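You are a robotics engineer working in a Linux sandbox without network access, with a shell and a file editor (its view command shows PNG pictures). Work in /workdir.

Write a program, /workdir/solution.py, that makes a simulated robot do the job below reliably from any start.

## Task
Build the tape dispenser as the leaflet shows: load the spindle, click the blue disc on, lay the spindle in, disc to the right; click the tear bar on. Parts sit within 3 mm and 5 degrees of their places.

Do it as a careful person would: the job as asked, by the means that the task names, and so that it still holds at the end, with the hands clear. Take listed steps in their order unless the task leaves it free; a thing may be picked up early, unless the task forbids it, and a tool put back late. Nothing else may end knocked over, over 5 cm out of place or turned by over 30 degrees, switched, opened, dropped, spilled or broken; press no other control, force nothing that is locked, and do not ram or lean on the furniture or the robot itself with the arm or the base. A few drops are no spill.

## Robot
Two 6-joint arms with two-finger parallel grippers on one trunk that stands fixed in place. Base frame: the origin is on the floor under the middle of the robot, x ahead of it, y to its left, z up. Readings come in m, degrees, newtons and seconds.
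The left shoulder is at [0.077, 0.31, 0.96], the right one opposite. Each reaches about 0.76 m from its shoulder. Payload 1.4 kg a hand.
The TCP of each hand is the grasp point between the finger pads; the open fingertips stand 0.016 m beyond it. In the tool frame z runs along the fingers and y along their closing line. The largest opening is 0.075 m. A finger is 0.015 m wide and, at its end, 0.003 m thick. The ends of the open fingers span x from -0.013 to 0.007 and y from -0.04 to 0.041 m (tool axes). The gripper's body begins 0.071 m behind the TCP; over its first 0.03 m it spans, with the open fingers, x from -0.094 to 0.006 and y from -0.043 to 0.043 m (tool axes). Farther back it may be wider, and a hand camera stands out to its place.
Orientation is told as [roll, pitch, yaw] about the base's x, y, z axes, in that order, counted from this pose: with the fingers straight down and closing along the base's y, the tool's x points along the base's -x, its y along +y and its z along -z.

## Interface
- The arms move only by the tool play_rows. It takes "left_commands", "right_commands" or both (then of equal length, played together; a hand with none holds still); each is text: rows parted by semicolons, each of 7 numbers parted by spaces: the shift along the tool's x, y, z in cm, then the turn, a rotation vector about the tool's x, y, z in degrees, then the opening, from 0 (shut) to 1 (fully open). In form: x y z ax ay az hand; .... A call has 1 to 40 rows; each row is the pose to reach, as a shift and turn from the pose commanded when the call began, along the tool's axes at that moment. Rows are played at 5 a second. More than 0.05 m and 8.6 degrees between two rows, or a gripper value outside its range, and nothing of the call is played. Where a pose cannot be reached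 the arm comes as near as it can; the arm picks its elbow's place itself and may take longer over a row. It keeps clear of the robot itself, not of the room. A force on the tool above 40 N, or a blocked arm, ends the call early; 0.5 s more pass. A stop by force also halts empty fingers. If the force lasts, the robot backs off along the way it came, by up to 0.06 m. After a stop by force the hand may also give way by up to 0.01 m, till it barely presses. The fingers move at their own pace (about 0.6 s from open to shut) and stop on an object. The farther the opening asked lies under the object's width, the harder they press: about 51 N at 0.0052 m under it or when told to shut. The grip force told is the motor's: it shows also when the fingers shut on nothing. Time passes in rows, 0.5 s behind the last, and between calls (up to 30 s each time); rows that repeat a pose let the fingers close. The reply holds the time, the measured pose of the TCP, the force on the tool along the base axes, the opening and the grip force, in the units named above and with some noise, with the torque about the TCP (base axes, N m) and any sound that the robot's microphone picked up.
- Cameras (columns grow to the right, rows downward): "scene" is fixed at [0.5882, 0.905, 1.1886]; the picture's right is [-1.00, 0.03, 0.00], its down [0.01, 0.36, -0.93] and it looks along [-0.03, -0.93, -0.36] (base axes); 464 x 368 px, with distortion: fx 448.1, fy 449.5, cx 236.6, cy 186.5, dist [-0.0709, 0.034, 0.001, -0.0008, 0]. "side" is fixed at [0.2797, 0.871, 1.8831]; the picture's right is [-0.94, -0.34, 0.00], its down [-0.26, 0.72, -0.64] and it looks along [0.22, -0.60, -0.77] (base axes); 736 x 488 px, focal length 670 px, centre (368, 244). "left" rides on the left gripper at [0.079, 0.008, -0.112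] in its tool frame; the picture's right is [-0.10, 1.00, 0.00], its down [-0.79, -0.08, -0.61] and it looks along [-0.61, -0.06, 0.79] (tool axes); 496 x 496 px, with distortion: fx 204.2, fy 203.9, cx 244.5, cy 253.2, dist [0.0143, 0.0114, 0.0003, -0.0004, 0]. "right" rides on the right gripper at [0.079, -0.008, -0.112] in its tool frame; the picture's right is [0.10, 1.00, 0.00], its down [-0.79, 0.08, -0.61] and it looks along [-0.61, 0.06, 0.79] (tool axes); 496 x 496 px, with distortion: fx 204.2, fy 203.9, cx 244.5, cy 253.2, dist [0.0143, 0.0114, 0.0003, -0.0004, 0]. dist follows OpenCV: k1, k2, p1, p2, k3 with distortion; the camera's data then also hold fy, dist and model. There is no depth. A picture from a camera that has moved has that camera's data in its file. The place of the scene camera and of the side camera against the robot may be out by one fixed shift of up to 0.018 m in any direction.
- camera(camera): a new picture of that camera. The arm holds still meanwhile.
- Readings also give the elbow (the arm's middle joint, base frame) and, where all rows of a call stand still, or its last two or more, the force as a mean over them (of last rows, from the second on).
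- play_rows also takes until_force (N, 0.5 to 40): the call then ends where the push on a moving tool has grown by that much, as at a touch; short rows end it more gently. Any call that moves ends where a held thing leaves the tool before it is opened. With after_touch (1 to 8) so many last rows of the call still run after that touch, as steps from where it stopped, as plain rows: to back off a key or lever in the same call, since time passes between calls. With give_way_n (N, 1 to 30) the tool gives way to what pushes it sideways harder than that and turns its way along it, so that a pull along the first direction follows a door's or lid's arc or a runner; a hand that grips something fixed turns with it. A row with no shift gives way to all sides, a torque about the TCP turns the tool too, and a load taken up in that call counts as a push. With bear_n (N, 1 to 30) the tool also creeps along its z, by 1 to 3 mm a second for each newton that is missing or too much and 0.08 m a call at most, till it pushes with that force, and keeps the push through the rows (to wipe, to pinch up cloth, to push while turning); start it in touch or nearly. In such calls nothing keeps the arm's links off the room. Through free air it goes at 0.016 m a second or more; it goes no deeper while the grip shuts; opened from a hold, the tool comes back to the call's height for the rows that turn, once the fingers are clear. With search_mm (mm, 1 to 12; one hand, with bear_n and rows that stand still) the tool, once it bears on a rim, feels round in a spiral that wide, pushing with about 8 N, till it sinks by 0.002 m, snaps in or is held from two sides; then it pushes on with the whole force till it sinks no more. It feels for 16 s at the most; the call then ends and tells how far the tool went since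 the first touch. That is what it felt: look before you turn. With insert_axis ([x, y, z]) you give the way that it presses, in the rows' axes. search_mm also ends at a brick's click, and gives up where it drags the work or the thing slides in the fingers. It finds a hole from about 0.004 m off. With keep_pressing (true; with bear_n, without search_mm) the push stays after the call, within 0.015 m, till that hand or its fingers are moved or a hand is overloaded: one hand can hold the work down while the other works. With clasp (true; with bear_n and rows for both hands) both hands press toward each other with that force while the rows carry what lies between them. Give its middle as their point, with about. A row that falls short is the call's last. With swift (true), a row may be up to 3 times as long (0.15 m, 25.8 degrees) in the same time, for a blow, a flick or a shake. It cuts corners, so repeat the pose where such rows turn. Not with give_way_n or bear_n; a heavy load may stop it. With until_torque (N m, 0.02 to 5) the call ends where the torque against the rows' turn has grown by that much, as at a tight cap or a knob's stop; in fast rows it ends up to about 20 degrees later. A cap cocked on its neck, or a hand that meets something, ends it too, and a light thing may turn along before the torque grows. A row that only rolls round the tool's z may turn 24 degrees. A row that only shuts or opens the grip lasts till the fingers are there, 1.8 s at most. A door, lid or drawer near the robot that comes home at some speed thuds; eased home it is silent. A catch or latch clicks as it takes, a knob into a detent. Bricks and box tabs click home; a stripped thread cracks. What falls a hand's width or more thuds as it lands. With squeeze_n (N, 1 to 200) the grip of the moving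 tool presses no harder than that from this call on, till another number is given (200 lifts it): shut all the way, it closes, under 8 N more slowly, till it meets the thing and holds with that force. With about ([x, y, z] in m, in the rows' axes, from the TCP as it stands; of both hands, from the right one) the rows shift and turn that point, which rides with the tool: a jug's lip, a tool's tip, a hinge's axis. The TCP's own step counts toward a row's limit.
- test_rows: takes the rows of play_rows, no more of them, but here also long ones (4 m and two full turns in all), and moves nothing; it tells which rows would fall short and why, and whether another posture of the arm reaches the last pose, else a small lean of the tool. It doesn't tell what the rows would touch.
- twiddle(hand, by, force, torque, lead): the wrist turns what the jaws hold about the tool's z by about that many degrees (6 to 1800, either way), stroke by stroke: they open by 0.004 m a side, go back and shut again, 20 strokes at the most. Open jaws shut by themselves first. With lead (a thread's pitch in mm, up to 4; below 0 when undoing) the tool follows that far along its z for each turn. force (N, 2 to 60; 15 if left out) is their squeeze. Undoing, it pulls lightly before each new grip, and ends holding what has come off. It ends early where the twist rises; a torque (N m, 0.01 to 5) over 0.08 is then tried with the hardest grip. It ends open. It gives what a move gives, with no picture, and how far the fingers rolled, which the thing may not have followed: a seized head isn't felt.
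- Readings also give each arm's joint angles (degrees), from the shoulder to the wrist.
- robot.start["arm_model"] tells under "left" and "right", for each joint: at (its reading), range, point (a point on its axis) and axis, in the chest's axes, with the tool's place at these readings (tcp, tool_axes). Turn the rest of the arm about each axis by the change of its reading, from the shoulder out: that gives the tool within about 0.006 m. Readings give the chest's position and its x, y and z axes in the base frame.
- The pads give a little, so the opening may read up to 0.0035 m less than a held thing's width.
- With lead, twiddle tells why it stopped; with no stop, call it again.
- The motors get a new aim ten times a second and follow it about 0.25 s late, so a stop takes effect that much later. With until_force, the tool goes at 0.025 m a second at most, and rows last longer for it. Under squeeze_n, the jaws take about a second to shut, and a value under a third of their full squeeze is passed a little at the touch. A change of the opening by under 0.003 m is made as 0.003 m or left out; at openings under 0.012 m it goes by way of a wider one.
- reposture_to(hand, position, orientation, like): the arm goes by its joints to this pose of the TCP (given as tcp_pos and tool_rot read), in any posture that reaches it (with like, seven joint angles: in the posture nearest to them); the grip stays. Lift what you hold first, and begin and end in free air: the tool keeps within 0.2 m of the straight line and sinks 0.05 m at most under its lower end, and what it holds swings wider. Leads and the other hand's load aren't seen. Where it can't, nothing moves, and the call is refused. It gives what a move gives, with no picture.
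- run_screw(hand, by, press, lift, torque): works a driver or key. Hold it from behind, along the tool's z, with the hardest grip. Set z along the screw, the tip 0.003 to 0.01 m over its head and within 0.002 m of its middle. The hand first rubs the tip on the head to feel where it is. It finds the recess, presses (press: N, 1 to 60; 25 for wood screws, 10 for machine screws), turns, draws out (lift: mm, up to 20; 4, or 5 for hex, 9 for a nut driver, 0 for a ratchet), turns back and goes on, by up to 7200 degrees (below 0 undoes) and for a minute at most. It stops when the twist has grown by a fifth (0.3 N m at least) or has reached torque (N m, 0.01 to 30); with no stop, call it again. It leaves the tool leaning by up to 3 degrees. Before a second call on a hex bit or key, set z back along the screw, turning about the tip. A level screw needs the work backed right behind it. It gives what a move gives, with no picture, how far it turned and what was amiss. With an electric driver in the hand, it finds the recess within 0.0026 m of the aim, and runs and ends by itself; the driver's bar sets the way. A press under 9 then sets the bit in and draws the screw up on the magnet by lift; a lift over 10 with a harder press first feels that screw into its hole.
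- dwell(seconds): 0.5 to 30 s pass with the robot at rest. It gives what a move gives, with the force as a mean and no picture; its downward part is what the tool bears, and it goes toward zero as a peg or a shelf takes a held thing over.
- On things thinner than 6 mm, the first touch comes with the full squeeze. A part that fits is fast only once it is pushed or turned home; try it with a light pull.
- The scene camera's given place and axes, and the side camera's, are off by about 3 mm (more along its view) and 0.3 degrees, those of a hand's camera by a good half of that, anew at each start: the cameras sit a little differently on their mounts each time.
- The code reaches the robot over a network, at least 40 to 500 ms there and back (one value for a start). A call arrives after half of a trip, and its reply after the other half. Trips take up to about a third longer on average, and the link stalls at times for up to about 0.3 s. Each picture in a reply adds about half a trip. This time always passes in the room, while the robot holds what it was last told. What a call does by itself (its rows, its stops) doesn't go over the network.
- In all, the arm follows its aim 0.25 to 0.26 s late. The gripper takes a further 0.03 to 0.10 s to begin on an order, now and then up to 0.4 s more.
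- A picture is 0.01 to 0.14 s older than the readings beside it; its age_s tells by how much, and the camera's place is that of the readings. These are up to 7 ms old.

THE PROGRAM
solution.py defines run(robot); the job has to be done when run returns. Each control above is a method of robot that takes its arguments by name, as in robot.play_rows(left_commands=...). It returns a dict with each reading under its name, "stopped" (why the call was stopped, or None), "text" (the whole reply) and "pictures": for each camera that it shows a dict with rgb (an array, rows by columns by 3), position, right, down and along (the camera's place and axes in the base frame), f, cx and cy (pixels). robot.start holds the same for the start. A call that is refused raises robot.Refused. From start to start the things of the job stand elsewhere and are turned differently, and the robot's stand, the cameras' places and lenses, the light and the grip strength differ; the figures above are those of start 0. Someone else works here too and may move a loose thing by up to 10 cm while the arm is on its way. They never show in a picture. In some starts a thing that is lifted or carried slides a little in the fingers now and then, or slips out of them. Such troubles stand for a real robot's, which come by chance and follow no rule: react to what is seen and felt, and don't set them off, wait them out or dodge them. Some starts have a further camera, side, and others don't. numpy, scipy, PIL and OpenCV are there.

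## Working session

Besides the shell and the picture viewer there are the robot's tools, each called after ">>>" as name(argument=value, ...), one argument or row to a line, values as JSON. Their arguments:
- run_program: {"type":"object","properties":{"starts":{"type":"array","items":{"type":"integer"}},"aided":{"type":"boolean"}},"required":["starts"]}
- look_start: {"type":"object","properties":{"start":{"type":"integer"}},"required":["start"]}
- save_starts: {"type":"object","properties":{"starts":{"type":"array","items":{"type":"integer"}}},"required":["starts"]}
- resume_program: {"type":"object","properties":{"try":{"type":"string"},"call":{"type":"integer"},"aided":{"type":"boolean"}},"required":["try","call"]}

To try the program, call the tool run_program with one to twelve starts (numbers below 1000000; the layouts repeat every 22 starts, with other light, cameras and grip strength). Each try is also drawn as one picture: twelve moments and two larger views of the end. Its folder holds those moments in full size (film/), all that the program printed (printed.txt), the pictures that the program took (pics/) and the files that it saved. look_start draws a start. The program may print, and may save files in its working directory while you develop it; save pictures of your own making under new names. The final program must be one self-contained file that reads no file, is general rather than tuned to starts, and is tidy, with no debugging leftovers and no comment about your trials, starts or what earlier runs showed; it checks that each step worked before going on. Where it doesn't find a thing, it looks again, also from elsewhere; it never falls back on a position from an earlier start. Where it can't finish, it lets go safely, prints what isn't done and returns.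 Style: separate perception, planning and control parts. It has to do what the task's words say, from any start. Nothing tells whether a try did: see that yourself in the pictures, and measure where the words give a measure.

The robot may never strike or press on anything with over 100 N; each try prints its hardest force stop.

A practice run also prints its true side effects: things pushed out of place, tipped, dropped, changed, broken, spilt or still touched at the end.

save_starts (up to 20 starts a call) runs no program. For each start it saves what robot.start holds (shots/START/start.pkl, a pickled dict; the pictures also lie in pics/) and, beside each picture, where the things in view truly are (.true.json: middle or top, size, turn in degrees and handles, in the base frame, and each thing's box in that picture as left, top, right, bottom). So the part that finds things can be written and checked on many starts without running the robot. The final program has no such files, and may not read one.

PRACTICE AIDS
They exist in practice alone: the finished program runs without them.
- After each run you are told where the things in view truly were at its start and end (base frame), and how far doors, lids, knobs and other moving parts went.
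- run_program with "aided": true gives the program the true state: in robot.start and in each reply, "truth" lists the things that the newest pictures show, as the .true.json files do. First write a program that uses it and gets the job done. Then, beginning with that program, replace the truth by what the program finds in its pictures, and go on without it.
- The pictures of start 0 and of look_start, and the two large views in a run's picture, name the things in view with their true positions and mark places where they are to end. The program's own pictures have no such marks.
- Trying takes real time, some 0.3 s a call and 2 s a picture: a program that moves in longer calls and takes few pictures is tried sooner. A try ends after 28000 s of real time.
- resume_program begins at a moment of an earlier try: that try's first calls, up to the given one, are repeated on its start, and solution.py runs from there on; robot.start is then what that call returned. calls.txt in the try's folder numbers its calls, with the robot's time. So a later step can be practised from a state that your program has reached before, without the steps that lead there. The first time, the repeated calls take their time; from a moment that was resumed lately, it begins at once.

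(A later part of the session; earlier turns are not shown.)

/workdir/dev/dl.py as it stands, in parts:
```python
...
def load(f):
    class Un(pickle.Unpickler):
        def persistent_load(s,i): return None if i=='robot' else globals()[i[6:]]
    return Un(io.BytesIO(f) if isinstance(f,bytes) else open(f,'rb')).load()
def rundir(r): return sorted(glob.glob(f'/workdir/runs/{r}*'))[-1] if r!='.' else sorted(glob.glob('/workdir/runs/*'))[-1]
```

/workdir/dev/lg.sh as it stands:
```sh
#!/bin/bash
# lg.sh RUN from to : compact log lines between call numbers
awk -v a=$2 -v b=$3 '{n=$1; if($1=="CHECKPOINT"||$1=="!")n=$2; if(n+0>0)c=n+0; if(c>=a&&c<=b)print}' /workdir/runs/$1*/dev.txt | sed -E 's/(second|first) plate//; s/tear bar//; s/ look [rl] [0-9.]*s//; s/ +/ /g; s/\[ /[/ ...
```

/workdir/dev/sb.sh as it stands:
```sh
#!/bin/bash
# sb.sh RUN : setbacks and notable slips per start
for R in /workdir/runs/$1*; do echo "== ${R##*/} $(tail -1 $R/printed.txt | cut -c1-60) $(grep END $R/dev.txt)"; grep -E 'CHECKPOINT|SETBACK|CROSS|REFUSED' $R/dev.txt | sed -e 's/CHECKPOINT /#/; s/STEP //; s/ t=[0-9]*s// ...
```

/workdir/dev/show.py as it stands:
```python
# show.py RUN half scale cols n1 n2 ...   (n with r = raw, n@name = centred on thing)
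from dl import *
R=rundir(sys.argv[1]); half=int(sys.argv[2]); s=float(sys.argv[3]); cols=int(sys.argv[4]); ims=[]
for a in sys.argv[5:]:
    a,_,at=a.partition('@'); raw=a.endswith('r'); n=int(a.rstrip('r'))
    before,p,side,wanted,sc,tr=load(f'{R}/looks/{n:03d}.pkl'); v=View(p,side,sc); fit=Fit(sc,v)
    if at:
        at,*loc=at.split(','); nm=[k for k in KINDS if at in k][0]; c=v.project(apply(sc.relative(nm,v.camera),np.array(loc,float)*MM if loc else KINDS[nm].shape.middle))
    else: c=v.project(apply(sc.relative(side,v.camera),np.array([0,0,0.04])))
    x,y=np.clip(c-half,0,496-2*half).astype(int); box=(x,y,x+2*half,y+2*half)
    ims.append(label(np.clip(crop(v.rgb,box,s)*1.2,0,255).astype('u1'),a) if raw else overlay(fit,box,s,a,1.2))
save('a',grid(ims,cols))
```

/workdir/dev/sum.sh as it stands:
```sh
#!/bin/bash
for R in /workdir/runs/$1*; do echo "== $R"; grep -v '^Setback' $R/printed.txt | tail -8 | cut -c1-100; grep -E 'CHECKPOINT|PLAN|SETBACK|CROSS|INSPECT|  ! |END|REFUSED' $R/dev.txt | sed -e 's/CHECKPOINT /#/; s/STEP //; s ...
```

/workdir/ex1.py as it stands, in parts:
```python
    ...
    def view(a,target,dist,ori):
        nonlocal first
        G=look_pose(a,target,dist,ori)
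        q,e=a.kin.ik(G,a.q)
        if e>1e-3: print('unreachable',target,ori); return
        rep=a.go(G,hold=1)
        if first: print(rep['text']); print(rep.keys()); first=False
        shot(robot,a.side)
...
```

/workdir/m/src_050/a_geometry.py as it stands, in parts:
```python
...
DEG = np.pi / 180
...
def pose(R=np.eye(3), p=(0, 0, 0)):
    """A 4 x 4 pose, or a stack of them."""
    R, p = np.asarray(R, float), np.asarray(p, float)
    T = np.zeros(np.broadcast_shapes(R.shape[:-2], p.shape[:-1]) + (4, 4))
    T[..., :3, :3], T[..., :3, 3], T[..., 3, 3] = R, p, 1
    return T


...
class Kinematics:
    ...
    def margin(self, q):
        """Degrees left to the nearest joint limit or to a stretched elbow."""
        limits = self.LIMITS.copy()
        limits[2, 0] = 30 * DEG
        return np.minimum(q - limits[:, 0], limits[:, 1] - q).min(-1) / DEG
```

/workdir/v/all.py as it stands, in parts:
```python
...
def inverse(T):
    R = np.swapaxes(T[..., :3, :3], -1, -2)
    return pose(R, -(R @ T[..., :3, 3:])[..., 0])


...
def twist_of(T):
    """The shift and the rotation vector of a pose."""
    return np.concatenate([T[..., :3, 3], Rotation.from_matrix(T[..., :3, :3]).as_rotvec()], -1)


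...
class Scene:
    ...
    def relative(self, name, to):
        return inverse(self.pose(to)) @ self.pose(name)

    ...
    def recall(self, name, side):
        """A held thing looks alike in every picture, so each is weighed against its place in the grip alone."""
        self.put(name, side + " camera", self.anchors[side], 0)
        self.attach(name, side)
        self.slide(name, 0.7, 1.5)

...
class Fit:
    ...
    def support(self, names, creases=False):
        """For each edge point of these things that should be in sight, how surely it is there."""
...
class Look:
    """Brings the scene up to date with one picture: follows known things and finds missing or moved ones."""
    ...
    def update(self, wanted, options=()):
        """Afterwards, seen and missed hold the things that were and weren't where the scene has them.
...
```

>>> run_program(
  starts=[1033,1034,1035,1036,1037,1038,1039,1040,1041,1042,1043,1044],
  aided=true,
)

```text
start 1033: the program ran to its end; ended at 779 s after 431 calls; force stops 0; side effects: none; picture: runs/055_start1033/film.png
truly, at the start (base frame, m): dispenser base middle [0.473, 0.038, 0.798], turned -81.0 degrees; side plate middle [0.435, -0.142, 0.804], turned -90.0 degrees; side plate middle [0.435, -0.198, 0.804], turned -90.0 degrees; tape spindle middle [0.283, 0.16, 0.827], turned -99.0 degrees; red tape roll middle [0.293, 0.296, 0.774], turned 118.0 degrees; yellow tape roll middle [0.475, 0.403, 0.771], turned -28.0 degrees; spacer ring middle [0.465, 0.2, 0.771], turned -90.0 degrees; blue end disc middle [0.256, -0.222, 0.765], turned 146.0 degrees; tear bar middle [0.237, -0.082, 0.759], turned -147.0 degrees; side plate board middle [0.365, -0.17, 0.762], turned -90.0 degrees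; tape roll board middle [0.4, 0.26, 0.772], turned -90.0 degrees
truly, at the end (base frame, m): dispenser base middle [0.473, 0.038, 0.798], turned -81.0 degrees; side plate middle [0.516, -0.004, 0.808], turned -81.0 degrees; side plate middle [0.501, 0.092, 0.808], turned -81.0 degrees; tape spindle middle [0.509, 0.044, 0.837], turned -171.0 degrees; red tape roll middle [0.506, 0.061, 0.837], turned 9.0 degrees; yellow tape roll middle [0.511, 0.027, 0.837], turned -171.0 degrees; spacer ring middle [0.509, 0.044, 0.837], turned -171.0 degrees; blue end disc middle [0.514, 0.008, 0.837], turned -171.0 degrees; tear bar middle [0.386, 0.024, 0.846], turned -81.0 degrees; tape roll board middle [0.4, 0.26, 0.772], turned -90.0 degrees; side plate board middle [0.365, -0.17, 0.762], turned -90.0 degrees
The tape dispenser is built.

start 1034: the program ran to its end; ended at 782 s after 351 calls; force stops 0; side effects: none; picture: runs/055_start1034/film.png
truly, at the start (base frame, m): dispenser base middle [0.514, -0.053, 0.798], turned -92.0 degrees; side plate middle [0.535, -0.192, 0.804], turned -90.0 degrees; side plate middle [0.535, -0.248, 0.804], turned -90.0 degrees; tape spindle middle [0.441, 0.104, 0.827], turned 88.0 degrees; red tape roll middle [0.433, 0.326, 0.773], turned -178.0 degrees; yellow tape roll middle [0.575, 0.317, 0.774], turned -59.0 degrees; spacer ring middle [0.565, 0.15, 0.771], turned -90.0 degrees; blue end disc middle [0.445, -0.22, 0.773], turned -90.0 degrees; tear bar middle [0.37, -0.22, 0.765], turned -90.0 degrees; side plate board middle [0.465, -0.22, 0.762], turned -90.0 degrees; tape roll board middle [0.5, 0.21, 0.772], turned -90.0 degrees
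truly, at the end (base frame, m): dispenser base middle [0.514, -0.053, 0.798], turned -92.0 degrees; side plate middle [0.548, -0.103, 0.808], turned -92.0 degrees; side plate middle [0.551, -0.006, 0.808], turned -92.0 degrees; tape spindle middle [0.549, -0.054, 0.837], turned -2.0 degrees; red tape roll middle [0.55, -0.037, 0.837], turned -2.0 degrees; yellow tape roll middle [0.548, -0.071, 0.837], turned 178.0 degrees; spacer ring middle [0.55, -0.054, 0.837], turned 178.0 degrees; blue end disc middle [0.548, -0.091, 0.837], turned 178.0 degrees; tear bar middle [0.426, -0.05, 0.846], turned -92.0 degrees; side plate board middle [0.465, -0.22, 0.762], turned -90.0 degrees; tape roll board middle [0.501, 0.21, 0.772], turned -90.0 degrees
The tape dispenser is built.

start 1035: the program ran to its end; ended at 709 s after 399 calls; force stops 0; side effects: none; picture: runs/055_start1035/film.png
truly, at the start (base frame, m): dispenser base middle [0.532, 0.041, 0.798], turned 86.0 degrees; side plate middle [0.485, -0.142, 0.804], turned -90.0 degrees; side plate middle [0.485, -0.198, 0.804], turned -90.0 degrees; tape spindle middle [0.327, 0.158, 0.827], turned -8.0 degrees; red tape roll middle [0.301, 0.324, 0.768], turned 173.0 degrees; yellow tape roll middle [0.471, 0.353, 0.774], turned -166.0 degrees; spacer ring middle [0.498, 0.199, 0.771], turned -94.0 degrees; blue end disc middle [0.395, -0.17, 0.773], turned -90.0 degrees; tear bar middle [0.302, -0.148, 0.765], turned -118.0 degrees; tape roll board middle [0.437, 0.263, 0.772], turned -94.0 degrees; side plate board middle [0.415, -0.17, 0.762], turned -90.0 degrees
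truly, at the end (base frame, m): dispenser base middle [0.532, 0.041, 0.798], turned 85.0 degrees; side plate middle [0.501, 0.093, 0.809], turned -95.0 degrees; side plate middle [0.493, -0.005, 0.808], turned -94.0 degrees; tape spindle middle [0.497, 0.045, 0.838], turned 175.0 degrees; red tape roll middle [0.496, 0.028, 0.837], turned 175.0 degrees; yellow tape roll middle [0.498, 0.062, 0.837], turned -5.0 degrees; spacer ring middle [0.497, 0.045, 0.837], turned -5.0 degrees; blue end disc middle [0.5, 0.082, 0.838], turned -4.0 degrees; tear bar middle [0.62, 0.034, 0.846], turned -94.0 degrees; tape roll board middle [0.438, 0.263, 0.772], turned -94.0 degrees
The tape dispenser is built.

start 1036: the program ran to its end; ended at 709 s after 395 calls; force stops 0; side effects: none; picture: runs/055_start1036/film.png
truly, at the start (base frame, m): dispenser base middle [0.413, 0.04, 0.798], turned -84.0 degrees; side plate middle [0.45, -0.137, 0.804], turned -93.0 degrees; side plate middle [0.448, -0.193, 0.804], turned -93.0 degrees; tape spindle middle [0.297, 0.199, 0.827], turned -82.0 degrees; red tape roll middle [0.333, 0.387, 0.772], turned -149.0 degrees; yellow tape roll middle [0.464, 0.326, 0.778], turned -89.0 degrees; spacer ring middle [0.466, 0.206, 0.771], turned -89.0 degrees; blue end disc middle [0.359, -0.161, 0.773], turned -93.0 degrees; tear bar middle [0.241, -0.186, 0.759], turned -93.0 degrees; tape roll board middle [0.4, 0.265, 0.772], turned -89.0 degrees; side plate board middle [0.379, -0.162, 0.762], turned -93.0 degrees; bagged beige trousers middle [0.652, -0.423, 0.779], turned -103.0 degrees; tape dispenser leaflet middle [0.711, 0.219, 0.883], turned -87.0 degrees; folded sarong middle [0.653, -0.424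, 0.759], turned -103.0 degrees; open laundry bag middle [0.665, -0.427, 0.771]
truly, at the end (base frame, m): dispenser base middle [0.413, 0.04, 0.798], turned -84.0 degrees; side plate middle [0.453, -0.005, 0.808], turned -84.0 degrees; side plate middle [0.443, 0.092, 0.808], turned -84.0 degrees; tape spindle middle [0.448, 0.042, 0.837], turned -174.0 degrees; red tape roll middle [0.446, 0.059, 0.837], turned -174.0 degrees; yellow tape roll middle [0.45, 0.025, 0.837], turned -174.0 degrees; spacer ring middle [0.449, 0.042, 0.837], turned -174.0 degrees; blue end disc middle [0.452, 0.005, 0.837], turned -174.0 degrees; tear bar middle [0.325, 0.03, 0.846], turned -84.0 degrees; tape roll board middle [0.4, 0.265, 0.772], turned -89.0 degrees; side plate board middle [0.379, -0.162, 0.762], turned -93.0 degrees
Setback: the left arm was halted: stopped in row 7 (left hand): the held thing left the tool; the commanded pose is now the measured one
The tape dispenser is built.

start 1037: the program ran to its end; ended at 644 s after 304 calls; force stops 0; side effects: none; picture: runs/055_start1037/film.png
truly, at the start (base frame, m): dispenser base middle [0.426, 0.026, 0.798], turned -69.0 degrees; side plate middle [0.435, -0.142, 0.804], turned -90.0 degrees; side plate middle [0.435, -0.198, 0.804], turned -90.0 degrees; tape spindle middle [0.34, 0.2, 0.827], turned -90.0 degrees; red tape roll middle [0.333, 0.392, 0.772], turned 26.0 degrees; yellow tape roll middle [0.465, 0.32, 0.778], turned -90.0 degrees; spacer ring middle [0.465, 0.2, 0.771], turned -90.0 degrees; blue end disc middle [0.345, -0.17, 0.773], turned -90.0 degrees; tear bar middle [0.259, -0.242, 0.765], turned -107.0 degrees; side plate board middle [0.365, -0.17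, 0.762], turned -90.0 degrees; tape roll board middle [0.4, 0.26, 0.772], turned -90.0 degrees
truly, at the end (base frame, m): dispenser base middle [0.426, 0.026, 0.798], turned -69.0 degrees; side plate middle [0.477, -0.007, 0.808], turned -69.0 degrees; side plate middle [0.441, 0.084, 0.808], turned -69.0 degrees; tape spindle middle [0.459, 0.037, 0.837], turned -158.0 degrees; red tape roll middle [0.452, 0.053, 0.837], turned -158.0 degrees; yellow tape roll middle [0.465, 0.022, 0.837], turned -158.0 degrees; spacer ring middle [0.458, 0.037, 0.837], turned -159.0 degrees; blue end disc middle [0.472, 0.003, 0.837], turned -158.0 degrees; tear bar middle [0.344, -0.006, 0.846], turned -69.0 degrees; tape roll board middle [0.4, 0.26, 0.772], turned -90.0 degrees; side plate board middle [0.365, -0.17, 0.762], turned -90.0 degrees
The tape dispenser is built.

start 1038: the program ran to its end; ended at 866 s after 478 calls; force stops 1, the hardest at 40 N; side effects: none; picture: runs/055_start1038/film.png
truly, at the start (base frame, m): dispenser base middle [0.545, 0.021, 0.798], turned -93.0 degrees; side plate middle [0.485, -0.142, 0.804], turned -90.0 degrees; side plate middle [0.485, -0.198, 0.804], turned -90.0 degrees; tape spindle middle [0.338, 0.157, 0.827], turned 161.0 degrees; red tape roll middle [0.326, 0.336, 0.771], turned -140.0 degrees; yellow tape roll middle [0.524, 0.396, 0.772], turned 93.0 degrees; spacer ring middle [0.515, 0.2, 0.771], turned -90.0 degrees; blue end disc middle [0.395, -0.17, 0.773], turned -90.0 degrees; tear bar middle [0.273, -0.184, 0.759], turned -80.0 degrees; side plate board middle [0.415, -0.17, 0.762], turned -90.0 degrees; tape roll board middle [0.45, 0.26, 0.772], turned -90.0 degrees
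truly, at the end (base frame, m): dispenser base middle [0.561, 0.021, 0.798], turned -94.0 degrees; side plate middle [0.592, -0.031, 0.808], turned -94.0 degrees; side plate middle [0.6, 0.067, 0.808], turned -94.0 degrees; tape spindle middle [0.595, 0.017, 0.837], turned 175.0 degrees; red tape roll middle [0.597, 0.034, 0.837], turned -5.0 degrees; yellow tape roll middle [0.594, 0.0, 0.837], turned -5.0 degrees; spacer ring middle [0.595, 0.017, 0.837], turned 175.0 degrees; blue end disc middle [0.593, -0.02, 0.837], turned 175.0 degrees; tear bar middle [0.442, 0.028, 0.757], turned 86.0 degrees; tape roll board middle [0.45, 0.26, 0.772], turned -90.0 degrees; side plate board middle [0.415, -0.17, 0.762], turned -90.0 degrees
Setback: found no way to take the tear bar
Setback: found no way to take the tear bar
Setback: found no way to take the tear bar
Setback: found no way to take the tear bar
Setback: found no way to take the tear bar
Setback: found no way to take the tear bar
Setback: found no way to take the tear bar
Setback: found no way to take the tear bar
Not done: click the tear bar on

start 1039: the program ran to its end; ended at 714 s after 378 calls; force stops 0; side effects: none; picture: runs/055_start1039/film.png
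truly, at the start (base frame, m): dispenser base middle [0.46, -0.032, 0.798], turned 108.0 degrees; side plate middle [0.485, -0.192, 0.804], turned -90.0 degrees; side plate middle [0.485, -0.248, 0.804], turned -90.0 degrees; tape spindle middle [0.39, 0.15, 0.827], turned -90.0 degrees; red tape roll middle [0.386, 0.327, 0.772], turned 14.0 degrees; yellow tape roll middle [0.516, 0.342, 0.772], turned -177.0 degrees; spacer ring middle [0.515, 0.15, 0.771], turned -90.0 degrees; blue end disc middle [0.395, -0.22, 0.773], turned -90.0 degrees; tear bar middle [0.322, -0.199, 0.765], turned 97.0 degrees; side plate board middle [0.415, -0.22, 0.762], turned -90.0 degrees; tape roll board middle [0.45, 0.21, 0.772], turned -90.0 degrees
truly, at the end (base frame, m): dispenser base middle [0.46, -0.032, 0.798], turned 109.0 degrees; side plate middle [0.411, 0.002, 0.808], turned -71.0 degrees; side plate middle [0.443, -0.089, 0.808], turned -71.0 degrees; tape spindle middle [0.427, -0.044, 0.837], turned -161.0 degrees; red tape roll middle [0.433, -0.06, 0.837], turned -161.0 degrees; yellow tape roll middle [0.422, -0.027, 0.837], turned 19.0 degrees; spacer ring middle [0.427, -0.043, 0.837], turned -161.0 degrees; blue end disc middle [0.415, -0.009, 0.837], turned -161.0 degrees; tear bar middle [0.543, -0.004, 0.846], turned 109.0 degrees; side plate board middle [0.415, -0.22, 0.762], turned -90.0 degrees; tape roll board middle [0.45, 0.21, 0.772], turned -90.0 degrees
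Setback: the spindle sticks on its way in
Setback: the tear bar sticks on its way in
The tape dispenser is built.

start 1040: the program ran to its end; ended at 764 s after 357 calls; force stops 0; side effects: none; picture: runs/055_start1040/film.png
truly, at the start (base frame, m): dispenser base middle [0.543, -0.048, 0.798], turned -96.0 degrees; side plate middle [0.535, -0.192, 0.804], turned -90.0 degrees; side plate middle [0.535, -0.248, 0.804], turned -90.0 degrees; tape spindle middle [0.426, 0.159, 0.827], turned -94.0 degrees; red tape roll middle [0.35, 0.304, 0.768], turned -165.0 degrees; yellow tape roll middle [0.583, 0.319, 0.774], turned -80.0 degrees; spacer ring middle [0.55, 0.15, 0.771], turned -94.0 degrees; blue end disc middle [0.445, -0.22, 0.773], turned -90.0 degrees; tear bar middle [0.332, -0.269, 0.759], turned 92.0 degrees; tape roll board middle [0.489, 0.214, 0.772], turned -94.0 degrees; side plate board middle [0.465, -0.22, 0.762], turned -90.0 degrees
truly, at the end (base frame, m): dispenser base middle [0.543, -0.048, 0.798], turned -96.0 degrees; side plate middle [0.573, -0.1, 0.808], turned -96.0 degrees; side plate middle [0.582, -0.003, 0.808], turned -96.0 degrees; tape spindle middle [0.578, -0.052, 0.837], turned 175.0 degrees; red tape roll middle [0.579, -0.034, 0.837], turned -5.0 degrees; yellow tape roll middle [0.576, -0.068, 0.837], turned 175.0 degrees; spacer ring middle [0.578, -0.051, 0.837], turned 175.0 degrees; blue end disc middle [0.575, -0.088, 0.837], turned 175.0 degrees; tear bar middle [0.455, -0.04, 0.846], turned 84.0 degrees; side plate board middle [0.465, -0.22, 0.762], turned -90.0 degrees
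Setback: the second plate sticks on its way in
The tape dispenser is built.

start 1041: the program ran to its end; ended at 584 s after 300 calls; force stops 0; side effects: none; picture: runs/055_start1041/film.png
truly, at the start (base frame, m): dispenser base middle [0.484, -0.054, 0.798], turned -94.0 degrees; side plate middle [0.485, -0.242, 0.804], turned -90.0 degrees; side plate middle [0.485, -0.298, 0.804], turned -90.0 degrees; tape spindle middle [0.39, 0.1, 0.827], turned -90.0 degrees; red tape roll middle [0.349, 0.226, 0.775], turned -27.0 degrees; yellow tape roll middle [0.526, 0.284, 0.773], turned 114.0 degrees; spacer ring middle [0.515, 0.1, 0.771], turned -90.0 degrees; blue end disc middle [0.393, -0.228, 0.773], turned -4.0 degrees; tear bar middle [0.286, -0.253, 0.764], turned 15.0 degrees; tape roll board middle [0.45, 0.16, 0.772], turned -90.0 degrees; side plate board middle [0.415, -0.27, 0.762], turned -90.0 degrees
truly, at the end (base frame, m): dispenser base middle [0.484, -0.054, 0.798], turned -94.0 degrees; side plate middle [0.515, -0.105, 0.808], turned -94.0 degrees; side plate middle [0.522, -0.007, 0.808], turned -94.0 degrees; tape spindle middle [0.518, -0.057, 0.837], turned 176.0 degrees; red tape roll middle [0.52, -0.04, 0.837], turned 176.0 degrees; yellow tape roll middle [0.517, -0.074, 0.837], turned -4.0 degrees; spacer ring middle [0.519, -0.057, 0.837], turned 176.0 degrees; blue end disc middle [0.516, -0.094, 0.837], turned 176.0 degrees; tear bar middle [0.396, -0.048, 0.846], turned -94.0 degrees; side plate board middle [0.415, -0.27, 0.762], turned -90.0 degrees
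The tape dispenser is built.

start 1042: the program ran to its end; ended at 858 s after 387 calls; force stops 0; side effects: none; picture: runs/055_start1042/film.png
truly, at the start (base frame, m): dispenser base middle [0.555, -0.135, 0.798], turned 90.0 degrees; side plate middle [0.535, -0.292, 0.804], turned -90.0 degrees; side plate middle [0.535, -0.348, 0.804], turned -90.0 degrees; tape spindle middle [0.367, 0.007, 0.819], turned 53.0 degrees; red tape roll middle [0.415, 0.197, 0.775], turned -5.0 degrees; yellow tape roll middle [0.582, 0.227, 0.774], turned 97.0 degrees; spacer ring middle [0.565, 0.05, 0.771], turned -90.0 degrees; blue end disc middle [0.445, -0.32, 0.773], turned -90.0 degrees; tear bar middle [0.359, -0.415, 0.759], turned -171.0 degrees; side plate board middle [0.465, -0.32, 0.762], turned -90.0 degrees; tape roll board middle [0.5, 0.11, 0.772], turned -90.0 degrees
truly, at the end (base frame, m): dispenser base middle [0.555, -0.135, 0.798], turned 90.0 degrees; side plate middle [0.52, -0.184, 0.808], turned -90.0 degrees; side plate middle [0.52, -0.086, 0.808], turned -90.0 degrees; tape spindle middle [0.521, -0.134, 0.838], turned -180.0 degrees; red tape roll middle [0.521, -0.151, 0.837], turned -180.0 degrees; yellow tape roll middle [0.521, -0.117, 0.837], turned -180.0 degrees; spacer ring middle [0.521, -0.134, 0.837], turned 0.0 degrees; blue end disc middle [0.521, -0.098, 0.837], turned -180.0 degrees; tear bar middle [0.643, -0.135, 0.846], turned -90.0 degrees; side plate board middle [0.465, -0.32, 0.762], turned -90.0 degrees
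Setback: the spindle isn't where it was
The tape dispenser is built.

start 1043: the program ran to its end; ended at 685 s after 386 calls; force stops 0; side effects: none; picture: runs/055_start1043/film.png
truly, at the start (base frame, m): dispenser base middle [0.501, 0.002, 0.798], turned -89.0 degrees; side plate middle [0.485, -0.142, 0.804], turned -90.0 degrees; side plate middle [0.485, -0.198, 0.804], turned -90.0 degrees; tape spindle middle [0.316, 0.14, 0.819], turned -2.0 degrees; red tape roll middle [0.403, 0.3, 0.777], turned 4.0 degrees; yellow tape roll middle [0.515, 0.32, 0.778], turned -90.0 degrees; spacer ring middle [0.515, 0.2, 0.771], turned -90.0 degrees; blue end disc middle [0.395, -0.17, 0.773], turned -90.0 degrees; tear bar middle [0.304, -0.267, 0.759], turned -18.0 degrees; side plate board middle [0.415, -0.17, 0.762], turned -90.0 degrees; tape roll board middle [0.45, 0.26, 0.772], turned -90.0 degrees
truly, at the end (base frame, m): dispenser base middle [0.501, 0.002, 0.798], turned -89.0 degrees; side plate middle [0.537, -0.045, 0.808], turned -89.0 degrees; side plate middle [0.535, 0.051, 0.808], turned -89.0 degrees; tape spindle middle [0.536, 0.003, 0.837], turned 1.0 degrees; red tape roll middle [0.536, 0.021, 0.837], turned -179.0 degrees; yellow tape roll middle [0.537, -0.014, 0.837], turned -179.0 degrees; spacer ring middle [0.536, 0.003, 0.837], turned -179.0 degrees; blue end disc middle [0.537, -0.033, 0.837], turned -179.0 degrees; tear bar middle [0.413, 0.001, 0.846], turned 90.0 degrees; tape roll board middle [0.45, 0.26, 0.772], turned -90.0 degrees; side plate board middle [0.415, -0.17, 0.762], turned -90.0 degrees
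The tape dispenser is built.

start 1044: the program ran to its end; ended at 637 s after 344 calls; force stops 0; side effects: none; picture: runs/055_start1044/film.png
truly, at the start (base frame, m): dispenser base middle [0.44, -0.03, 0.798], turned -90.0 degrees; side plate middle [0.435, -0.192, 0.804], turned -90.0 degrees; side plate middle [0.435, -0.248, 0.804], turned -90.0 degrees; tape spindle middle [0.296, 0.099, 0.827], turned 86.0 degrees; red tape roll middle [0.295, 0.227, 0.774], turned 92.0 degrees; yellow tape roll middle [0.463, 0.366, 0.767], turned 20.0 degrees; spacer ring middle [0.465, 0.15, 0.771], turned -90.0 degrees; blue end disc middle [0.345, -0.248, 0.773], turned 176.0 degrees; tear bar middle [0.344, -0.15, 0.765], turned 72.0 degrees; side plate board middle [0.365, -0.22, 0.762], turned -90.0 degrees; tape roll board middle [0.4, 0.21, 0.772], turned -90.0 degrees
truly, at the end (base frame, m): dispenser base middle [0.44, -0.03, 0.798], turned -90.0 degrees; side plate middle [0.475, -0.079, 0.808], turned -90.0 degrees; side plate middle [0.475, 0.019, 0.808], turned -90.0 degrees; tape spindle middle [0.474, -0.031, 0.837], turned 0.0 degrees; red tape roll middle [0.474, -0.014, 0.837], turned 0.0 degrees; yellow tape roll middle [0.474, -0.048, 0.837], turned 180.0 degrees; spacer ring middle [0.474, -0.031, 0.837], turned 0.0 degrees; blue end disc middle [0.474, -0.068, 0.837], turned 180.0 degrees; tear bar middle [0.352, -0.03, 0.846], turned 90.0 degrees; side plate board middle [0.365, -0.22, 0.762], turned -90.0 degrees; tape roll board middle [0.4, 0.21, 0.772], turned -90.0 degrees
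The tape dispenser is built.
```

```bash
cd /workdir/dev; ./sum.sh 055_start1038 230 | tail -12; grep -n ' ! ' ../runs/055_start1038/dev.txt | cut -c1-200; ./sb.sh 055 | grep -v 'found no way' | cut -c1-110
```

```text
#250 notches #0 | spindle right 5.5 p40w12  | CROSS [1.8 0.3 2.9 -0.8 1.4 0.4] | I spindle [-0.3 -0.6 -1.1] 1 | 
#288 ridge #0 | tear bar right 15.8 p100w70 via table [300. 74.8 9. ] | I tear bar [-0. 4. 0.] 1 | 
#320 ridge #1 | tear bar left 6.6 p80w70  | CROSS [-0. 0. -0. 0. 0. 0.] |  ! 422 {'stopped': 'stopped in row 7 (left hand): the force on the tool passed its limit at 40 N | I tear bar [-30.1 -1.7 -79.7] 89 | 
#426 ridge #2 | tear bar None inf None  | SETBACK found no way to take the tear bar | 
#435 ridge #3 | tear bar None inf None  | SETBACK found no way to take the tear bar | 
#441 ridge #4 | tear bar None inf None  | SETBACK found no way to take the tear bar | 
#448 ridge #5 | tear bar None inf None  | SETBACK found no way to take the tear bar | 
#453 ridge #6 | tear bar None inf None  | SETBACK found no way to take the tear bar | 
#459 ridge #7 | tear bar None inf None  | SETBACK found no way to take the tear bar | 
#465 ridge #8 | tear bar None inf None  | SETBACK found no way to take the tear bar | 
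#471 ridge #9 | tear bar None inf None  | SETBACK found no way to take the tear bar | END | 

160:   ! 247 {'heard': 'snap'}
303:   ! 422 {'stopped': 'stopped in row 7 (left hand): the force on the tool passed its limit at 40 N
== 055_start1033 The tape dispenser is built. END t=1193s
   #263 notches #0 CROSS [1.7 -0.3 1.9 0.2 0.6 -0.4]
== 055_start1034 The tape dispenser is built. END t=1136s
   #262 notches #0 CROSS [2.4 0.7 0.4 0. -0.3 0.4]
== 055_start1035 The tape dispenser is built. END t=1111s
== 055_start1036 The tape dispenser is built. END t=1141s
   #22 socket #0 SETBACK the left arm was halted: stopped in row 7 (left hand): the held thing left the tool
   #254 notches #0 CROSS [2.3 1.9 2.2 0.4 -0.4 0.5]
   #353 ridge #2 CROSS [-0.1 1.3 -2.1 2.3 -0. 0.1]
== 055_start1037 The tape dispenser is built. END t=995s
   #216 notches #0 CROSS [2.2 2.8 1.3 1.2 -0.6 -0.3]
== 055_start1038 Not done: click the tear bar on END t=1294s
   #250 notches #0 CROSS [1.8 0.3 2.9 -0.8 1.4 0.4]
== 055_start1039 The tape dispenser is built. END t=1159s
   #229 notches #0 CROSS [0.5 -1.7 3.4 0.1 -0.2 0.1]
   #229 notches #0 SETBACK the spindle sticks on its way in
   #303 ridge #0 SETBACK the tear bar sticks on its way in
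== 055_start1040 The tape dispenser is built. END t=1202s
   #22 left slot #0 SETBACK the second plate sticks on its way in
   #253 notches #0 CROSS [2.1 0.1 1.5 -0.3 -0.3 -0.2]
== 055_start1041 The tape dispenser is built. END t=963s
   #211 notches #0 CROSS [-1.1 -0.7 2.5 -0.7 -0.2 0. ]
== 055_start1042 The tape dispenser is built. END t=1256s
   #307 notches #1 SETBACK the spindle isn't where it was
== 055_start1043 The tape dispenser is built. END t=1100s
   #257 notches #0 CROSS [2.1 0.5 0.6 0.5 0.1 0.1]
== 055_start1044 The tape dispenser is built. END t=1019s
```

```bash
cd /workdir/dev; export OMP_NUM_THREADS=1 OPENBLAS_NUM_THREADS=1; ./lg.sh 055_start1038 320 358 105; echo ...; ./lg.sh 055_start1038 400 432 125
```

```text
320 70/0.82 te [3. 2.7 -0.4] low 750 tilt 90/91
INSPECT [-0. 4. 0.] 1
CHECKPOINT 320 STEP ridge #1 t=894s
PLAN left cost 6.6 pitch 80 w 70 
324 70/0.64 te [3. 2.7 -0.7] low 750 tilt 90/91
326 82/0.59 te [3. 2.7 -0.6] low 750 tilt 90/91
331 64/0.83 te [3. 2.8 -0. ] low 750 tilt 90/91
333 64/0.80 te [2.8 3. -0. ] low 798 tilt 90/91
338 base 264/0.66 59/0.62 te [-0.1 5.5 -1.7] low 870 tilt 1/16
338 seen off [1.9 1.2 35.6] rot [0.3 -16.1 0.4] F [-0.1 -0.7 1.8]
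340 
CROSS [-0. 0. -0. 0. 0. 0.]
344 base 287/0.71 56/0.65 te [-0.7 5.6 -1.3] low 845 tilt 18/10
344 seen off [0.3 3.7 11.9] rot [-10.1 -1.7 0.1] F [3.2 -3.4 -1.4]
345 go 5.9 off [2.7 3. 11.4] rot [-10.6 -1.2 0.1] F [-3.9 2.3 3.5]
346 base 275/0.73 56/0.66 te [-1.1 5.2 -1. ] low 844 tilt 19/11
346 seen off [2.7 3.3 11.3] rot [-10.6 -0.9 -0. ] F [-3.9 2.3 3.5]
347 go 14.3 off [-0.1 3.4 13.7] rot [-10.1 0.1 -0.1] F [1.1 0.2 -3.7]
349 base 291/0.70 56/0.66 te [-1.4 5.5 -1.4] low 847 tilt 19/10
349 seen off [-0.2 3.9 14. ] rot [-10.1 0.2 -0.1] F [1.9 -1.8 -2.9]
350 go 8.0 off [2.1 3.6 11.7] rot [-10.2 -0.7 0.2] F [0. 0.4 3.2]
351 go 5.7 off [2.2 3.2 11.3] rot [-10.5 -1. 0.1] F [-3.1 2.3 4.8]
352 base 274/0.72 56/0.66 te [-1.2 5. -0.9] low 844 tilt 18/10
352 seen off [2.6 3.6 11.2] rot [-10.5 -1.3 0.2] F [-3.1 2.3 4.8]
353 go 14.2 off [-0.2 3.7 13.4] rot [-10.1 0.2 -0.1] F [0.2 -0.1 -3.6]
356 base 284/0.72 56/0.62 te [-1. 5.6 -1.1] low 846 tilt 19/10
356 seen off [-1.8 4.7 12.9] rot [-9.9 0.2 0.1] F [-0.3 -0.4 -3. ]
357 go 6.9 off [1.7 2.4 11.6] rot [-10.4 -0.7 -0.1] F [-1.4 0.4 3.9]
358 base 278/0.72 56/0.62 te [-1.4 5.8 -1.1] low 844 tilt 19/10
358 seen off [2. 2.8 11.6] rot [-10.3 -0.8 -0. ] F [-1.4 0.4 3.9]
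...
401 base 264/0.73 56/0.66 te [-1.3 6.1 -0.6] low 845 tilt 18/10
401 seen off [-1.2 3.6 12.1] rot [-10.1 -0.6 0.3] F [-1.2 2.5 3. ]
404 base 281/0.74 56/0.66 te [-0.8 6. -0.7] low 845 tilt 18/10
404 seen off [-1.5 3.6 12. ] rot [-10.4 -0.7 0.2] F [-1.6 1.2 4.1]
405 go 6.0 off [-0.9 3.3 12.6] rot [-10.5 -0.9 0.3] F [-2.4 1.2 8.4]
406 base 278/0.72 56/0.63 te [-0.5 5.9 -0.6] low 845 tilt 17/10
406 seen off [-0.8 3.7 11.9] rot [-10.5 -1.5 0.6] F [-2.4 1.2 8.4]
407 go 14.9 off [-10.1 7.2 7.1] rot [-8.9 1.9 -0.2] F [0.5 -0.1 -2.2]
410 base 275/0.71 67/0.55 te [5.2 5. 0.7] low 839 tilt 20/12
410 seen off [-14.3 7. 4.8] rot [-8.1 9. -1.2] F [-17.8 5. 9.7]
413 base 247/0.59 49/0.62 te [5.6 6. 1. ] low 839 tilt 14/8
413 seen off [-10.9 6. 3.8] rot [-7.4 3.4 0.4] F [-23.9 3.6 9.8]
416 base 244/0.58 51/0.61 te [6.6 6.1 0.4] low 839 tilt 14/8
416 seen off [-10.1 5.8 4. ] rot [-8. 2.4 0.6] F [-11.6 0.2 1.1]
417 go 3.0 off [-8.9 4.6 3.7] rot [-9.5 0. 1. ] F [-9.9 3.9 7. ]
418 go 2.7 off [-9. 3.6 2. ] rot [-6.1 0.3 0.5] F [-7.8 2.8 3.5]
419 go 1.5 off [-9.2 2.1 1.8] rot [-2.6 0.4 0.2] F [-9.8 4.8 6.2]
420 go 1.5 off [-8.6 0.5 2.7] rot [0.1 -0.1 -0.1] F [-10.4 6.7 4.3]
421 base 235/0.63 65/0.61 te [5.8 5.5 0.4] low 840 tilt 8/1
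421 seen off [-12.5 -1.1 2.9] rot [0.3 -0.5 -0.5] F [-10.4 6.7 4.3]
 ! 422 {'stopped': 'stopped in row 7 (left hand): the force on the tool passed its limit at 40 N
422 move l at [444.1 21.3 852. ] miss [5.6 2.2 -1.4 -0.5 -0.1 0.4] F [1.6 -1.9 0.1] w 69.3
426 45/0.63 te [4. 5.1 -0.8] low 750 tilt 180/89
INSPECT [-30.1 -1.7 -79.7] 89
CHECKPOINT 426 STEP ridge #2 t=1180s
PLAN None cost inf None 
```

```bash
cd /workdir/dev; export OMP_NUM_THREADS=1 OPENBLAS_NUM_THREADS=1; grep -E '^ *(405|407|408|409|411) ' ../runs/055_start1038/calls.txt | cut -c1-400; grep -h 'PLAN tear bar' ../runs/0[345]*/dev.txt | grep -v via | awk '{print $NF=="" ? $(NF-1) : $NF}' | sort | uniq -c; grep 'PLAN tear bar' ../runs/0[45]*/dev.txt | grep -v via | grep 'w 70' | cut -c9-90; cat > t42.py <<'E'
from dl import *
R=rundir(sys.argv[1])
for n in map(int,sys.argv[2:]):
    before,p,side,wanted,sc,tr=load(f'{R}/looks/{n:03d}.pkl'); q=sc.nodes[side+' joints'].angles; K=sc.kinematics[side]
    print(n,q/DEG,'margin %.1f'%K.margin(q),sc.pose(side)[:3,3]*1000,sc.pose(side)[:3,2])
E
python t42.py 055_start1038 338 344 401 404 406 410 413 416 421; sed -n '/class Kinematics/,$p' ../src/a_geometry.py; rm -f ../v/a.png; python show.py 055_start1038 90 1.7 4 333r@tear 333@tear 338r@tear 338@tear 340r@tear 340@tear 406@tear 410@tear 426r@tear 426@tear 430r@tear 430@tear
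```

```text
405 700.5 s play_rows
407 702.8 s play_rows
408 704.4 s play_rows
409 706.0 s play_rows
411 708.8 s play_rows
     60 18
     52 70
     16 None
041_start48/dev.txt:PLAN tear bar left cost 6.6 pitch 70 w 70 
041_start64/dev.txt:PLAN tear bar right cost 6.2 pitch 0 w 70 
041_start64/dev.txt:PLAN tear bar right cost 2.9 pitch 0 w 70 
041_start65/dev.txt:PLAN tear bar right cost 5.6 pitch 10 w 70 
041_start67/dev.txt:PLAN tear bar left cost 6.4 pitch 40 w 70 
041_start72/dev.txt:PLAN tear bar right cost 6.9 pitch 20 w 70 
041_start74/dev.txt:PLAN tear bar right cost 7.6 pitch 70 w 70 
042_start51/dev.txt:PLAN tear bar right cost 6.5 pitch 10 w 70 
042_start51/dev.txt:PLAN tear bar right cost 6.7 pitch 10 w 70 
042_start51/dev.txt:PLAN tear bar right cost 6.7 pitch 10 w 70 
042_start51/dev.txt:PLAN tear bar right cost 6.7 pitch 10 w 70 
042_start51/dev.txt:PLAN tear bar right cost 6.7 pitch 10 w 70 
042_start51/dev.txt:PLAN tear bar right cost 6.7 pitch 10 w 70 
042_start51/dev.txt:PLAN tear bar right cost 6.7 pitch 10 w 70 
042_start53/dev.txt:PLAN tear bar right cost 8.0 pitch 70 w 70 
042_start53/dev.txt:PLAN tear bar right cost 9.1 pitch 50 w 70 
042_start53/dev.txt:PLAN tear bar right cost 9.5 pitch 70 w 70 
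042_start89/dev.txt:PLAN tear bar left cost 5.8 pitch 40 w 70 
042_start96/dev.txt:PLAN tear bar right cost 7.3 pitch 70 w 70 
042_start96/dev.txt:PLAN tear bar right cost 3.0 pitch 70 w 70 
042_start96/dev.txt:PLAN tear bar right cost 4.9 pitch 70 w 70 
043_start51/dev.txt:PLAN tear bar right cost 6.5 pitch 10 w 70 
043_start51/dev.txt:PLAN tear bar right cost 6.7 pitch 10 w 70 
046_start51/dev.txt:PLAN tear bar right cost 6.5 pitch 10 w 70 
049_start96/dev.txt:PLAN tear bar right cost 7.3 pitch 70 w 70 
050_start1013/dev.txt:PLAN tear bar left cost 6.2 pitch 40 w 70 
050_start1016/dev.txt:PLAN tear bar left cost 6.7 pitch 70 w 70 
050_start1019/dev.txt:PLAN tear bar right cost 7.1 pitch 10 w 70 
050_start1020/dev.txt:PLAN tear bar right cost 7.7 pitch 70 w 70 
050_start1021/dev.txt:PLAN tear bar right cost 8.2 pitch 70 w 70 
050_start1021/dev.txt:PLAN tear bar right cost 10.0 pitch 50 w 70 
051_start1028/dev.txt:PLAN tear bar left cost 6.0 pitch 20 w 70 
055_start1033/dev.txt:PLAN tear bar left cost 7.3 pitch 0 w 70 
055_start1035/dev.txt:PLAN tear bar left cost 7.1 pitch 40 w 70 
055_start1038/dev.txt:PLAN tear bar left cost 6.6 pitch 80 w 70 
055_start1041/dev.txt:PLAN tear bar right cost 6.4 pitch 10 w 70 
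055_start1042/dev.txt:PLAN tear bar right cost 7.9 pitch 70 w 70 
055_start1043/dev.txt:PLAN tear bar right cost 8.0 pitch 70 w 70 
338 [-48.33  29.32 134.02 -57.94  42.98  -9.88] margin 30.1 [437.55  22.64 881.49] [ 0.98 -0.07 -0.18]
344 [-41.98  22.21 130.35 -31.91  28.27 -27.02] margin 44.6 [439.29  28.72 867.2 ] [ 0.89 -0.15 -0.43]
401 [-42.64  21.76 130.1  -29.81  29.31 -28.57] margin 44.9 [435.1   27.91 867.76] [ 0.89 -0.13 -0.44]
404 [-42.71  21.76 130.43 -30.34  29.24 -28.57] margin 44.6 [434.52  28.04 867.87] [ 0.89 -0.14 -0.44]
406 [-42.71  22.01 130.62 -31.05  29.55 -28.64] margin 44.4 [435.11  28.07 867.6 ] [ 0.89 -0.13 -0.43]
410 [-42.04  21.19 128.97 -24.6   27.77 -28.24] margin 46.0 [428.8   31.9  861.85] [ 0.86 -0.14 -0.5 ]
413 [-43.12  24.08 131.9  -36.28  31.86 -25.1 ] margin 43.1 [433.77  31.62 859.58] [ 0.91 -0.11 -0.4 ]
416 [-42.34  24.46 132.18 -38.49  30.86 -24.39] margin 42.8 [438.67  32.68 860.  ] [ 0.91 -0.13 -0.39]
421 [-45.66  28.28 130.22 -41.1   36.81 -17.09] margin 44.8 [436.99  23.41 854.49] [ 0.93 -0.09 -0.35]
class Kinematics:
    """One arm: base turn, shoulder, elbow, wrist pitch, wrist yaw and roll."""

    UPPER, FORE, FORE_OFFSET, WRIST, SHOULDER = 0.264, 0.245, 0.06, 0.074, 0.02
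    TOOL = np.array([0.044, 0, 0.1663])
    LINKS = np.array([[0, 0, 0], [SHOULDER, 0, 0], [0, 0, UPPER], [-FORE_OFFSET, 0, FORE], [0, 0, WRIST], [0, 0, 0]])
    AXES = np.array([Z, Y, Y, Y, -X, Z])
    LIMITS = np.array([[-140, 140], [-88, 118], [2, 175], [-88, 88], [-88, 88], [-118, 118]]) * DEG

    def __init__(self, start, side):
        points = start["arm_model"][side]["point"]
        self.root = np.array([*points[0][:2], points[1][2]]) + start["chest position"]

    def chain(self, q):
        """The tool's pose, and each joint's point and axis, for one set of angles or a stack."""
        q = np.asarray(q)
        R = np.broadcast_to(np.eye(3), q.shape[:-1] + (3, 3))
        p, points, axes = self.root, [], []
        for j, (link, axis) in enumerate(zip(self.LINKS, self.AXES)):
            p = p + R @ link
            points.append(p)
            axes.append(R @ axis)
            R = R @ rotation(np.multiply.outer(q[..., j], axis))
        return pose(R, p + R @ self.TOOL), np.stack(points, -2), np.stack(axes, -2)

    def forward(self, q):
        return self.chain(q)[0]

    def jacobian(self, q, point):
        """How a point that rides with the tool shifts, and how the tool turns, with each joint."""
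        _, points, axes = self.chain(q)
        return np.r_[np.cross(axes, point - points).T, axes.T]

    def solve(self, T):
        """The angles for a pose or a stack. Out of reach, the elbow comes out beyond straight."""
        wrist = T[..., :3, 3] - T[..., :3, :3] @ self.TOOL - self.root
        base = np.arctan2(wrist[..., 1], wrist[..., 0])
        R = rotation(np.multiply.outer(-base, Z)) @ T[..., :3, :3]
        yaw = np.arcsin(np.clip(R[..., 1, 2], -1, 1))
        pitch = np.arctan2(R[..., 0, 2], R[..., 2, 2]) % (2 * np.pi)
        roll = np.arctan2(R[..., 1, 0], R[..., 1, 1])
        out = np.hypot(wrist[..., 0], wrist[..., 1]) - self.SHOULDER - self.WRIST * np.sin(pitch)
        up = wrist[..., 2] - self.WRIST * np.cos(pitch)
        fore, crook = np.hypot(self.FORE, self.FORE_OFFSET), np.arctan2(self.FORE_OFFSET, self.FORE)
        bend = np.arccos(np.clip((out**2 + up**2 - self.UPPER**2 - fore**2) / (2 * self.UPPER * fore), -1, 1))
        shoulder = np.arctan2(out, up) - np.arctan2(fore * np.sin(bend), self.UPPER + fore * np.cos(bend))
        return np.stack([base, shoulder, bend + crook, pitch - shoulder - bend - crook, yaw, roll], -1)

    def margin(self, q):
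        """Degrees left to the nearest joint limit or to a stretched elbow."""
        limits = self.LIMITS.copy()
        limits[2, 0] = 30 * DEG
        return np.minimum(q - limits[:, 0], limits[:, 1] - q).min(-1) / DEGTraceback (most recent call last):
  File "/workdir/dev/show.py", line 6, in <module>
    before,p,side,wanted,sc,tr=load(f'{R}/looks/{n:03d}.pkl'); v=View(p,side,sc); fit=Fit(sc,v)
                               ~~~~^^^^^^^^^^^^^^^^^^^^^^^^^^
  File "/workdir/dev/dl.py", line 36, in load
    return Un(io.BytesIO(f) if isinstance(f,bytes) else open(f,'rb')).load()
                                                        ~~~~^^^^^^^^
FileNotFoundError: [Errno 2] No such file or directory: '/workdir/runs/055_start1038/looks/430.pkl'
```

View /workdir/v/a.png

```text
The path /workdir/v/a.png does not exist. Please provide a valid path.
```

```bash
cd /workdir/dev; export OMP_NUM_THREADS=1 OPENBLAS_NUM_THREADS=1; rm -f ../v/a.png; python show.py 055_start1038 75 2.1 4 333r@tear 333@tear 338r@tear 338@tear 340r@tear 340@tear 344r@tear 344@tear 426r@tear 426@tear 441r@tear 441@tear || ls ../runs/055_start1038/looks | tail -20; cat > t43.py <<'E'
from dl import *
R=rundir(sys.argv[1]); name='tear bar'
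def wrap(k):
    f=getattr(Look,k)
    def g(L,*a,**kw):
        r=f(L,*a,**kw); sc=L.scene; s=L.fit.support([name]); d=twist_of(inverse(A)@sc.relative(name,L.view.camera))*U
        if k=='align' or a[0]==name: print('   ',k,r if k!='align' else '',len(s),'%.2f'%s.mean(),d)
        return r
    setattr(Look,k,g)
for k in ('align','doubted','follow','trace'): wrap(k)
for n in map(int,sys.argv[2:]):
    before,p,side,wanted,sc,tr=load(f'{R}/looks/{n:03d}.pkl'); sc=load(before); A=sc.anchors[side]; sc.recall(name,side); print(n)
    L=Look(sc,p,side).update(wanted)
E
python t43.py 055_start1038 333 338
```

```text
421.opt
421.pkl
426.opt
426.pkl
433.opt
433.pkl
439.opt
439.pkl
446.opt
446.pkl
451.opt
451.pkl
457.opt
457.pkl
463.opt
463.pkl
469.opt
469.pkl
475.opt
475.pkl
333
    align  64 0.80 [-0.3  -0.03  0.13 -0.16  0.38  0.01]
    doubted False 64 0.80 [-0.3  -0.03  0.13 -0.16  0.38  0.01]
338
    align  65 0.20 [-0.17 -0.06 -0.06 -0.23  0.96  0.03]
    doubted True 65 0.20 [-0.17 -0.06 -0.06 -0.23  0.96  0.03]
    align  65 0.19 [-0.  0.  0.  0.  0. -0.]
    doubted True 65 0.19 [-0.  0.  0.  0.  0. -0.]
    follow True 60 0.60 [-9.93 -0.06  5.05 -0.21 12.99  0.03]Traceback (most recent call last):
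  File "/workdir/dev/show.py", line 6, in <module>
    before,p,side,wanted,sc,tr=load(f'{R}/looks/{n:03d}.pkl'); v=View(p,side,sc); fit=Fit(sc,v)
                               ~~~~^^^^^^^^^^^^^^^^^^^^^^^^^^
  File "/workdir/dev/dl.py", line 36, in load
    return Un(io.BytesIO(f) if isinstance(f,bytes) else open(f,'rb')).load()
                                                        ~~~~^^^^^^^^
FileNotFoundError: [Errno 2] No such file or directory: '/workdir/runs/055_start1038/looks/441.pkl'
```

View /workdir/v/a.png

```text
The path /workdir/v/a.png does not exist. Please provide a valid path.
```

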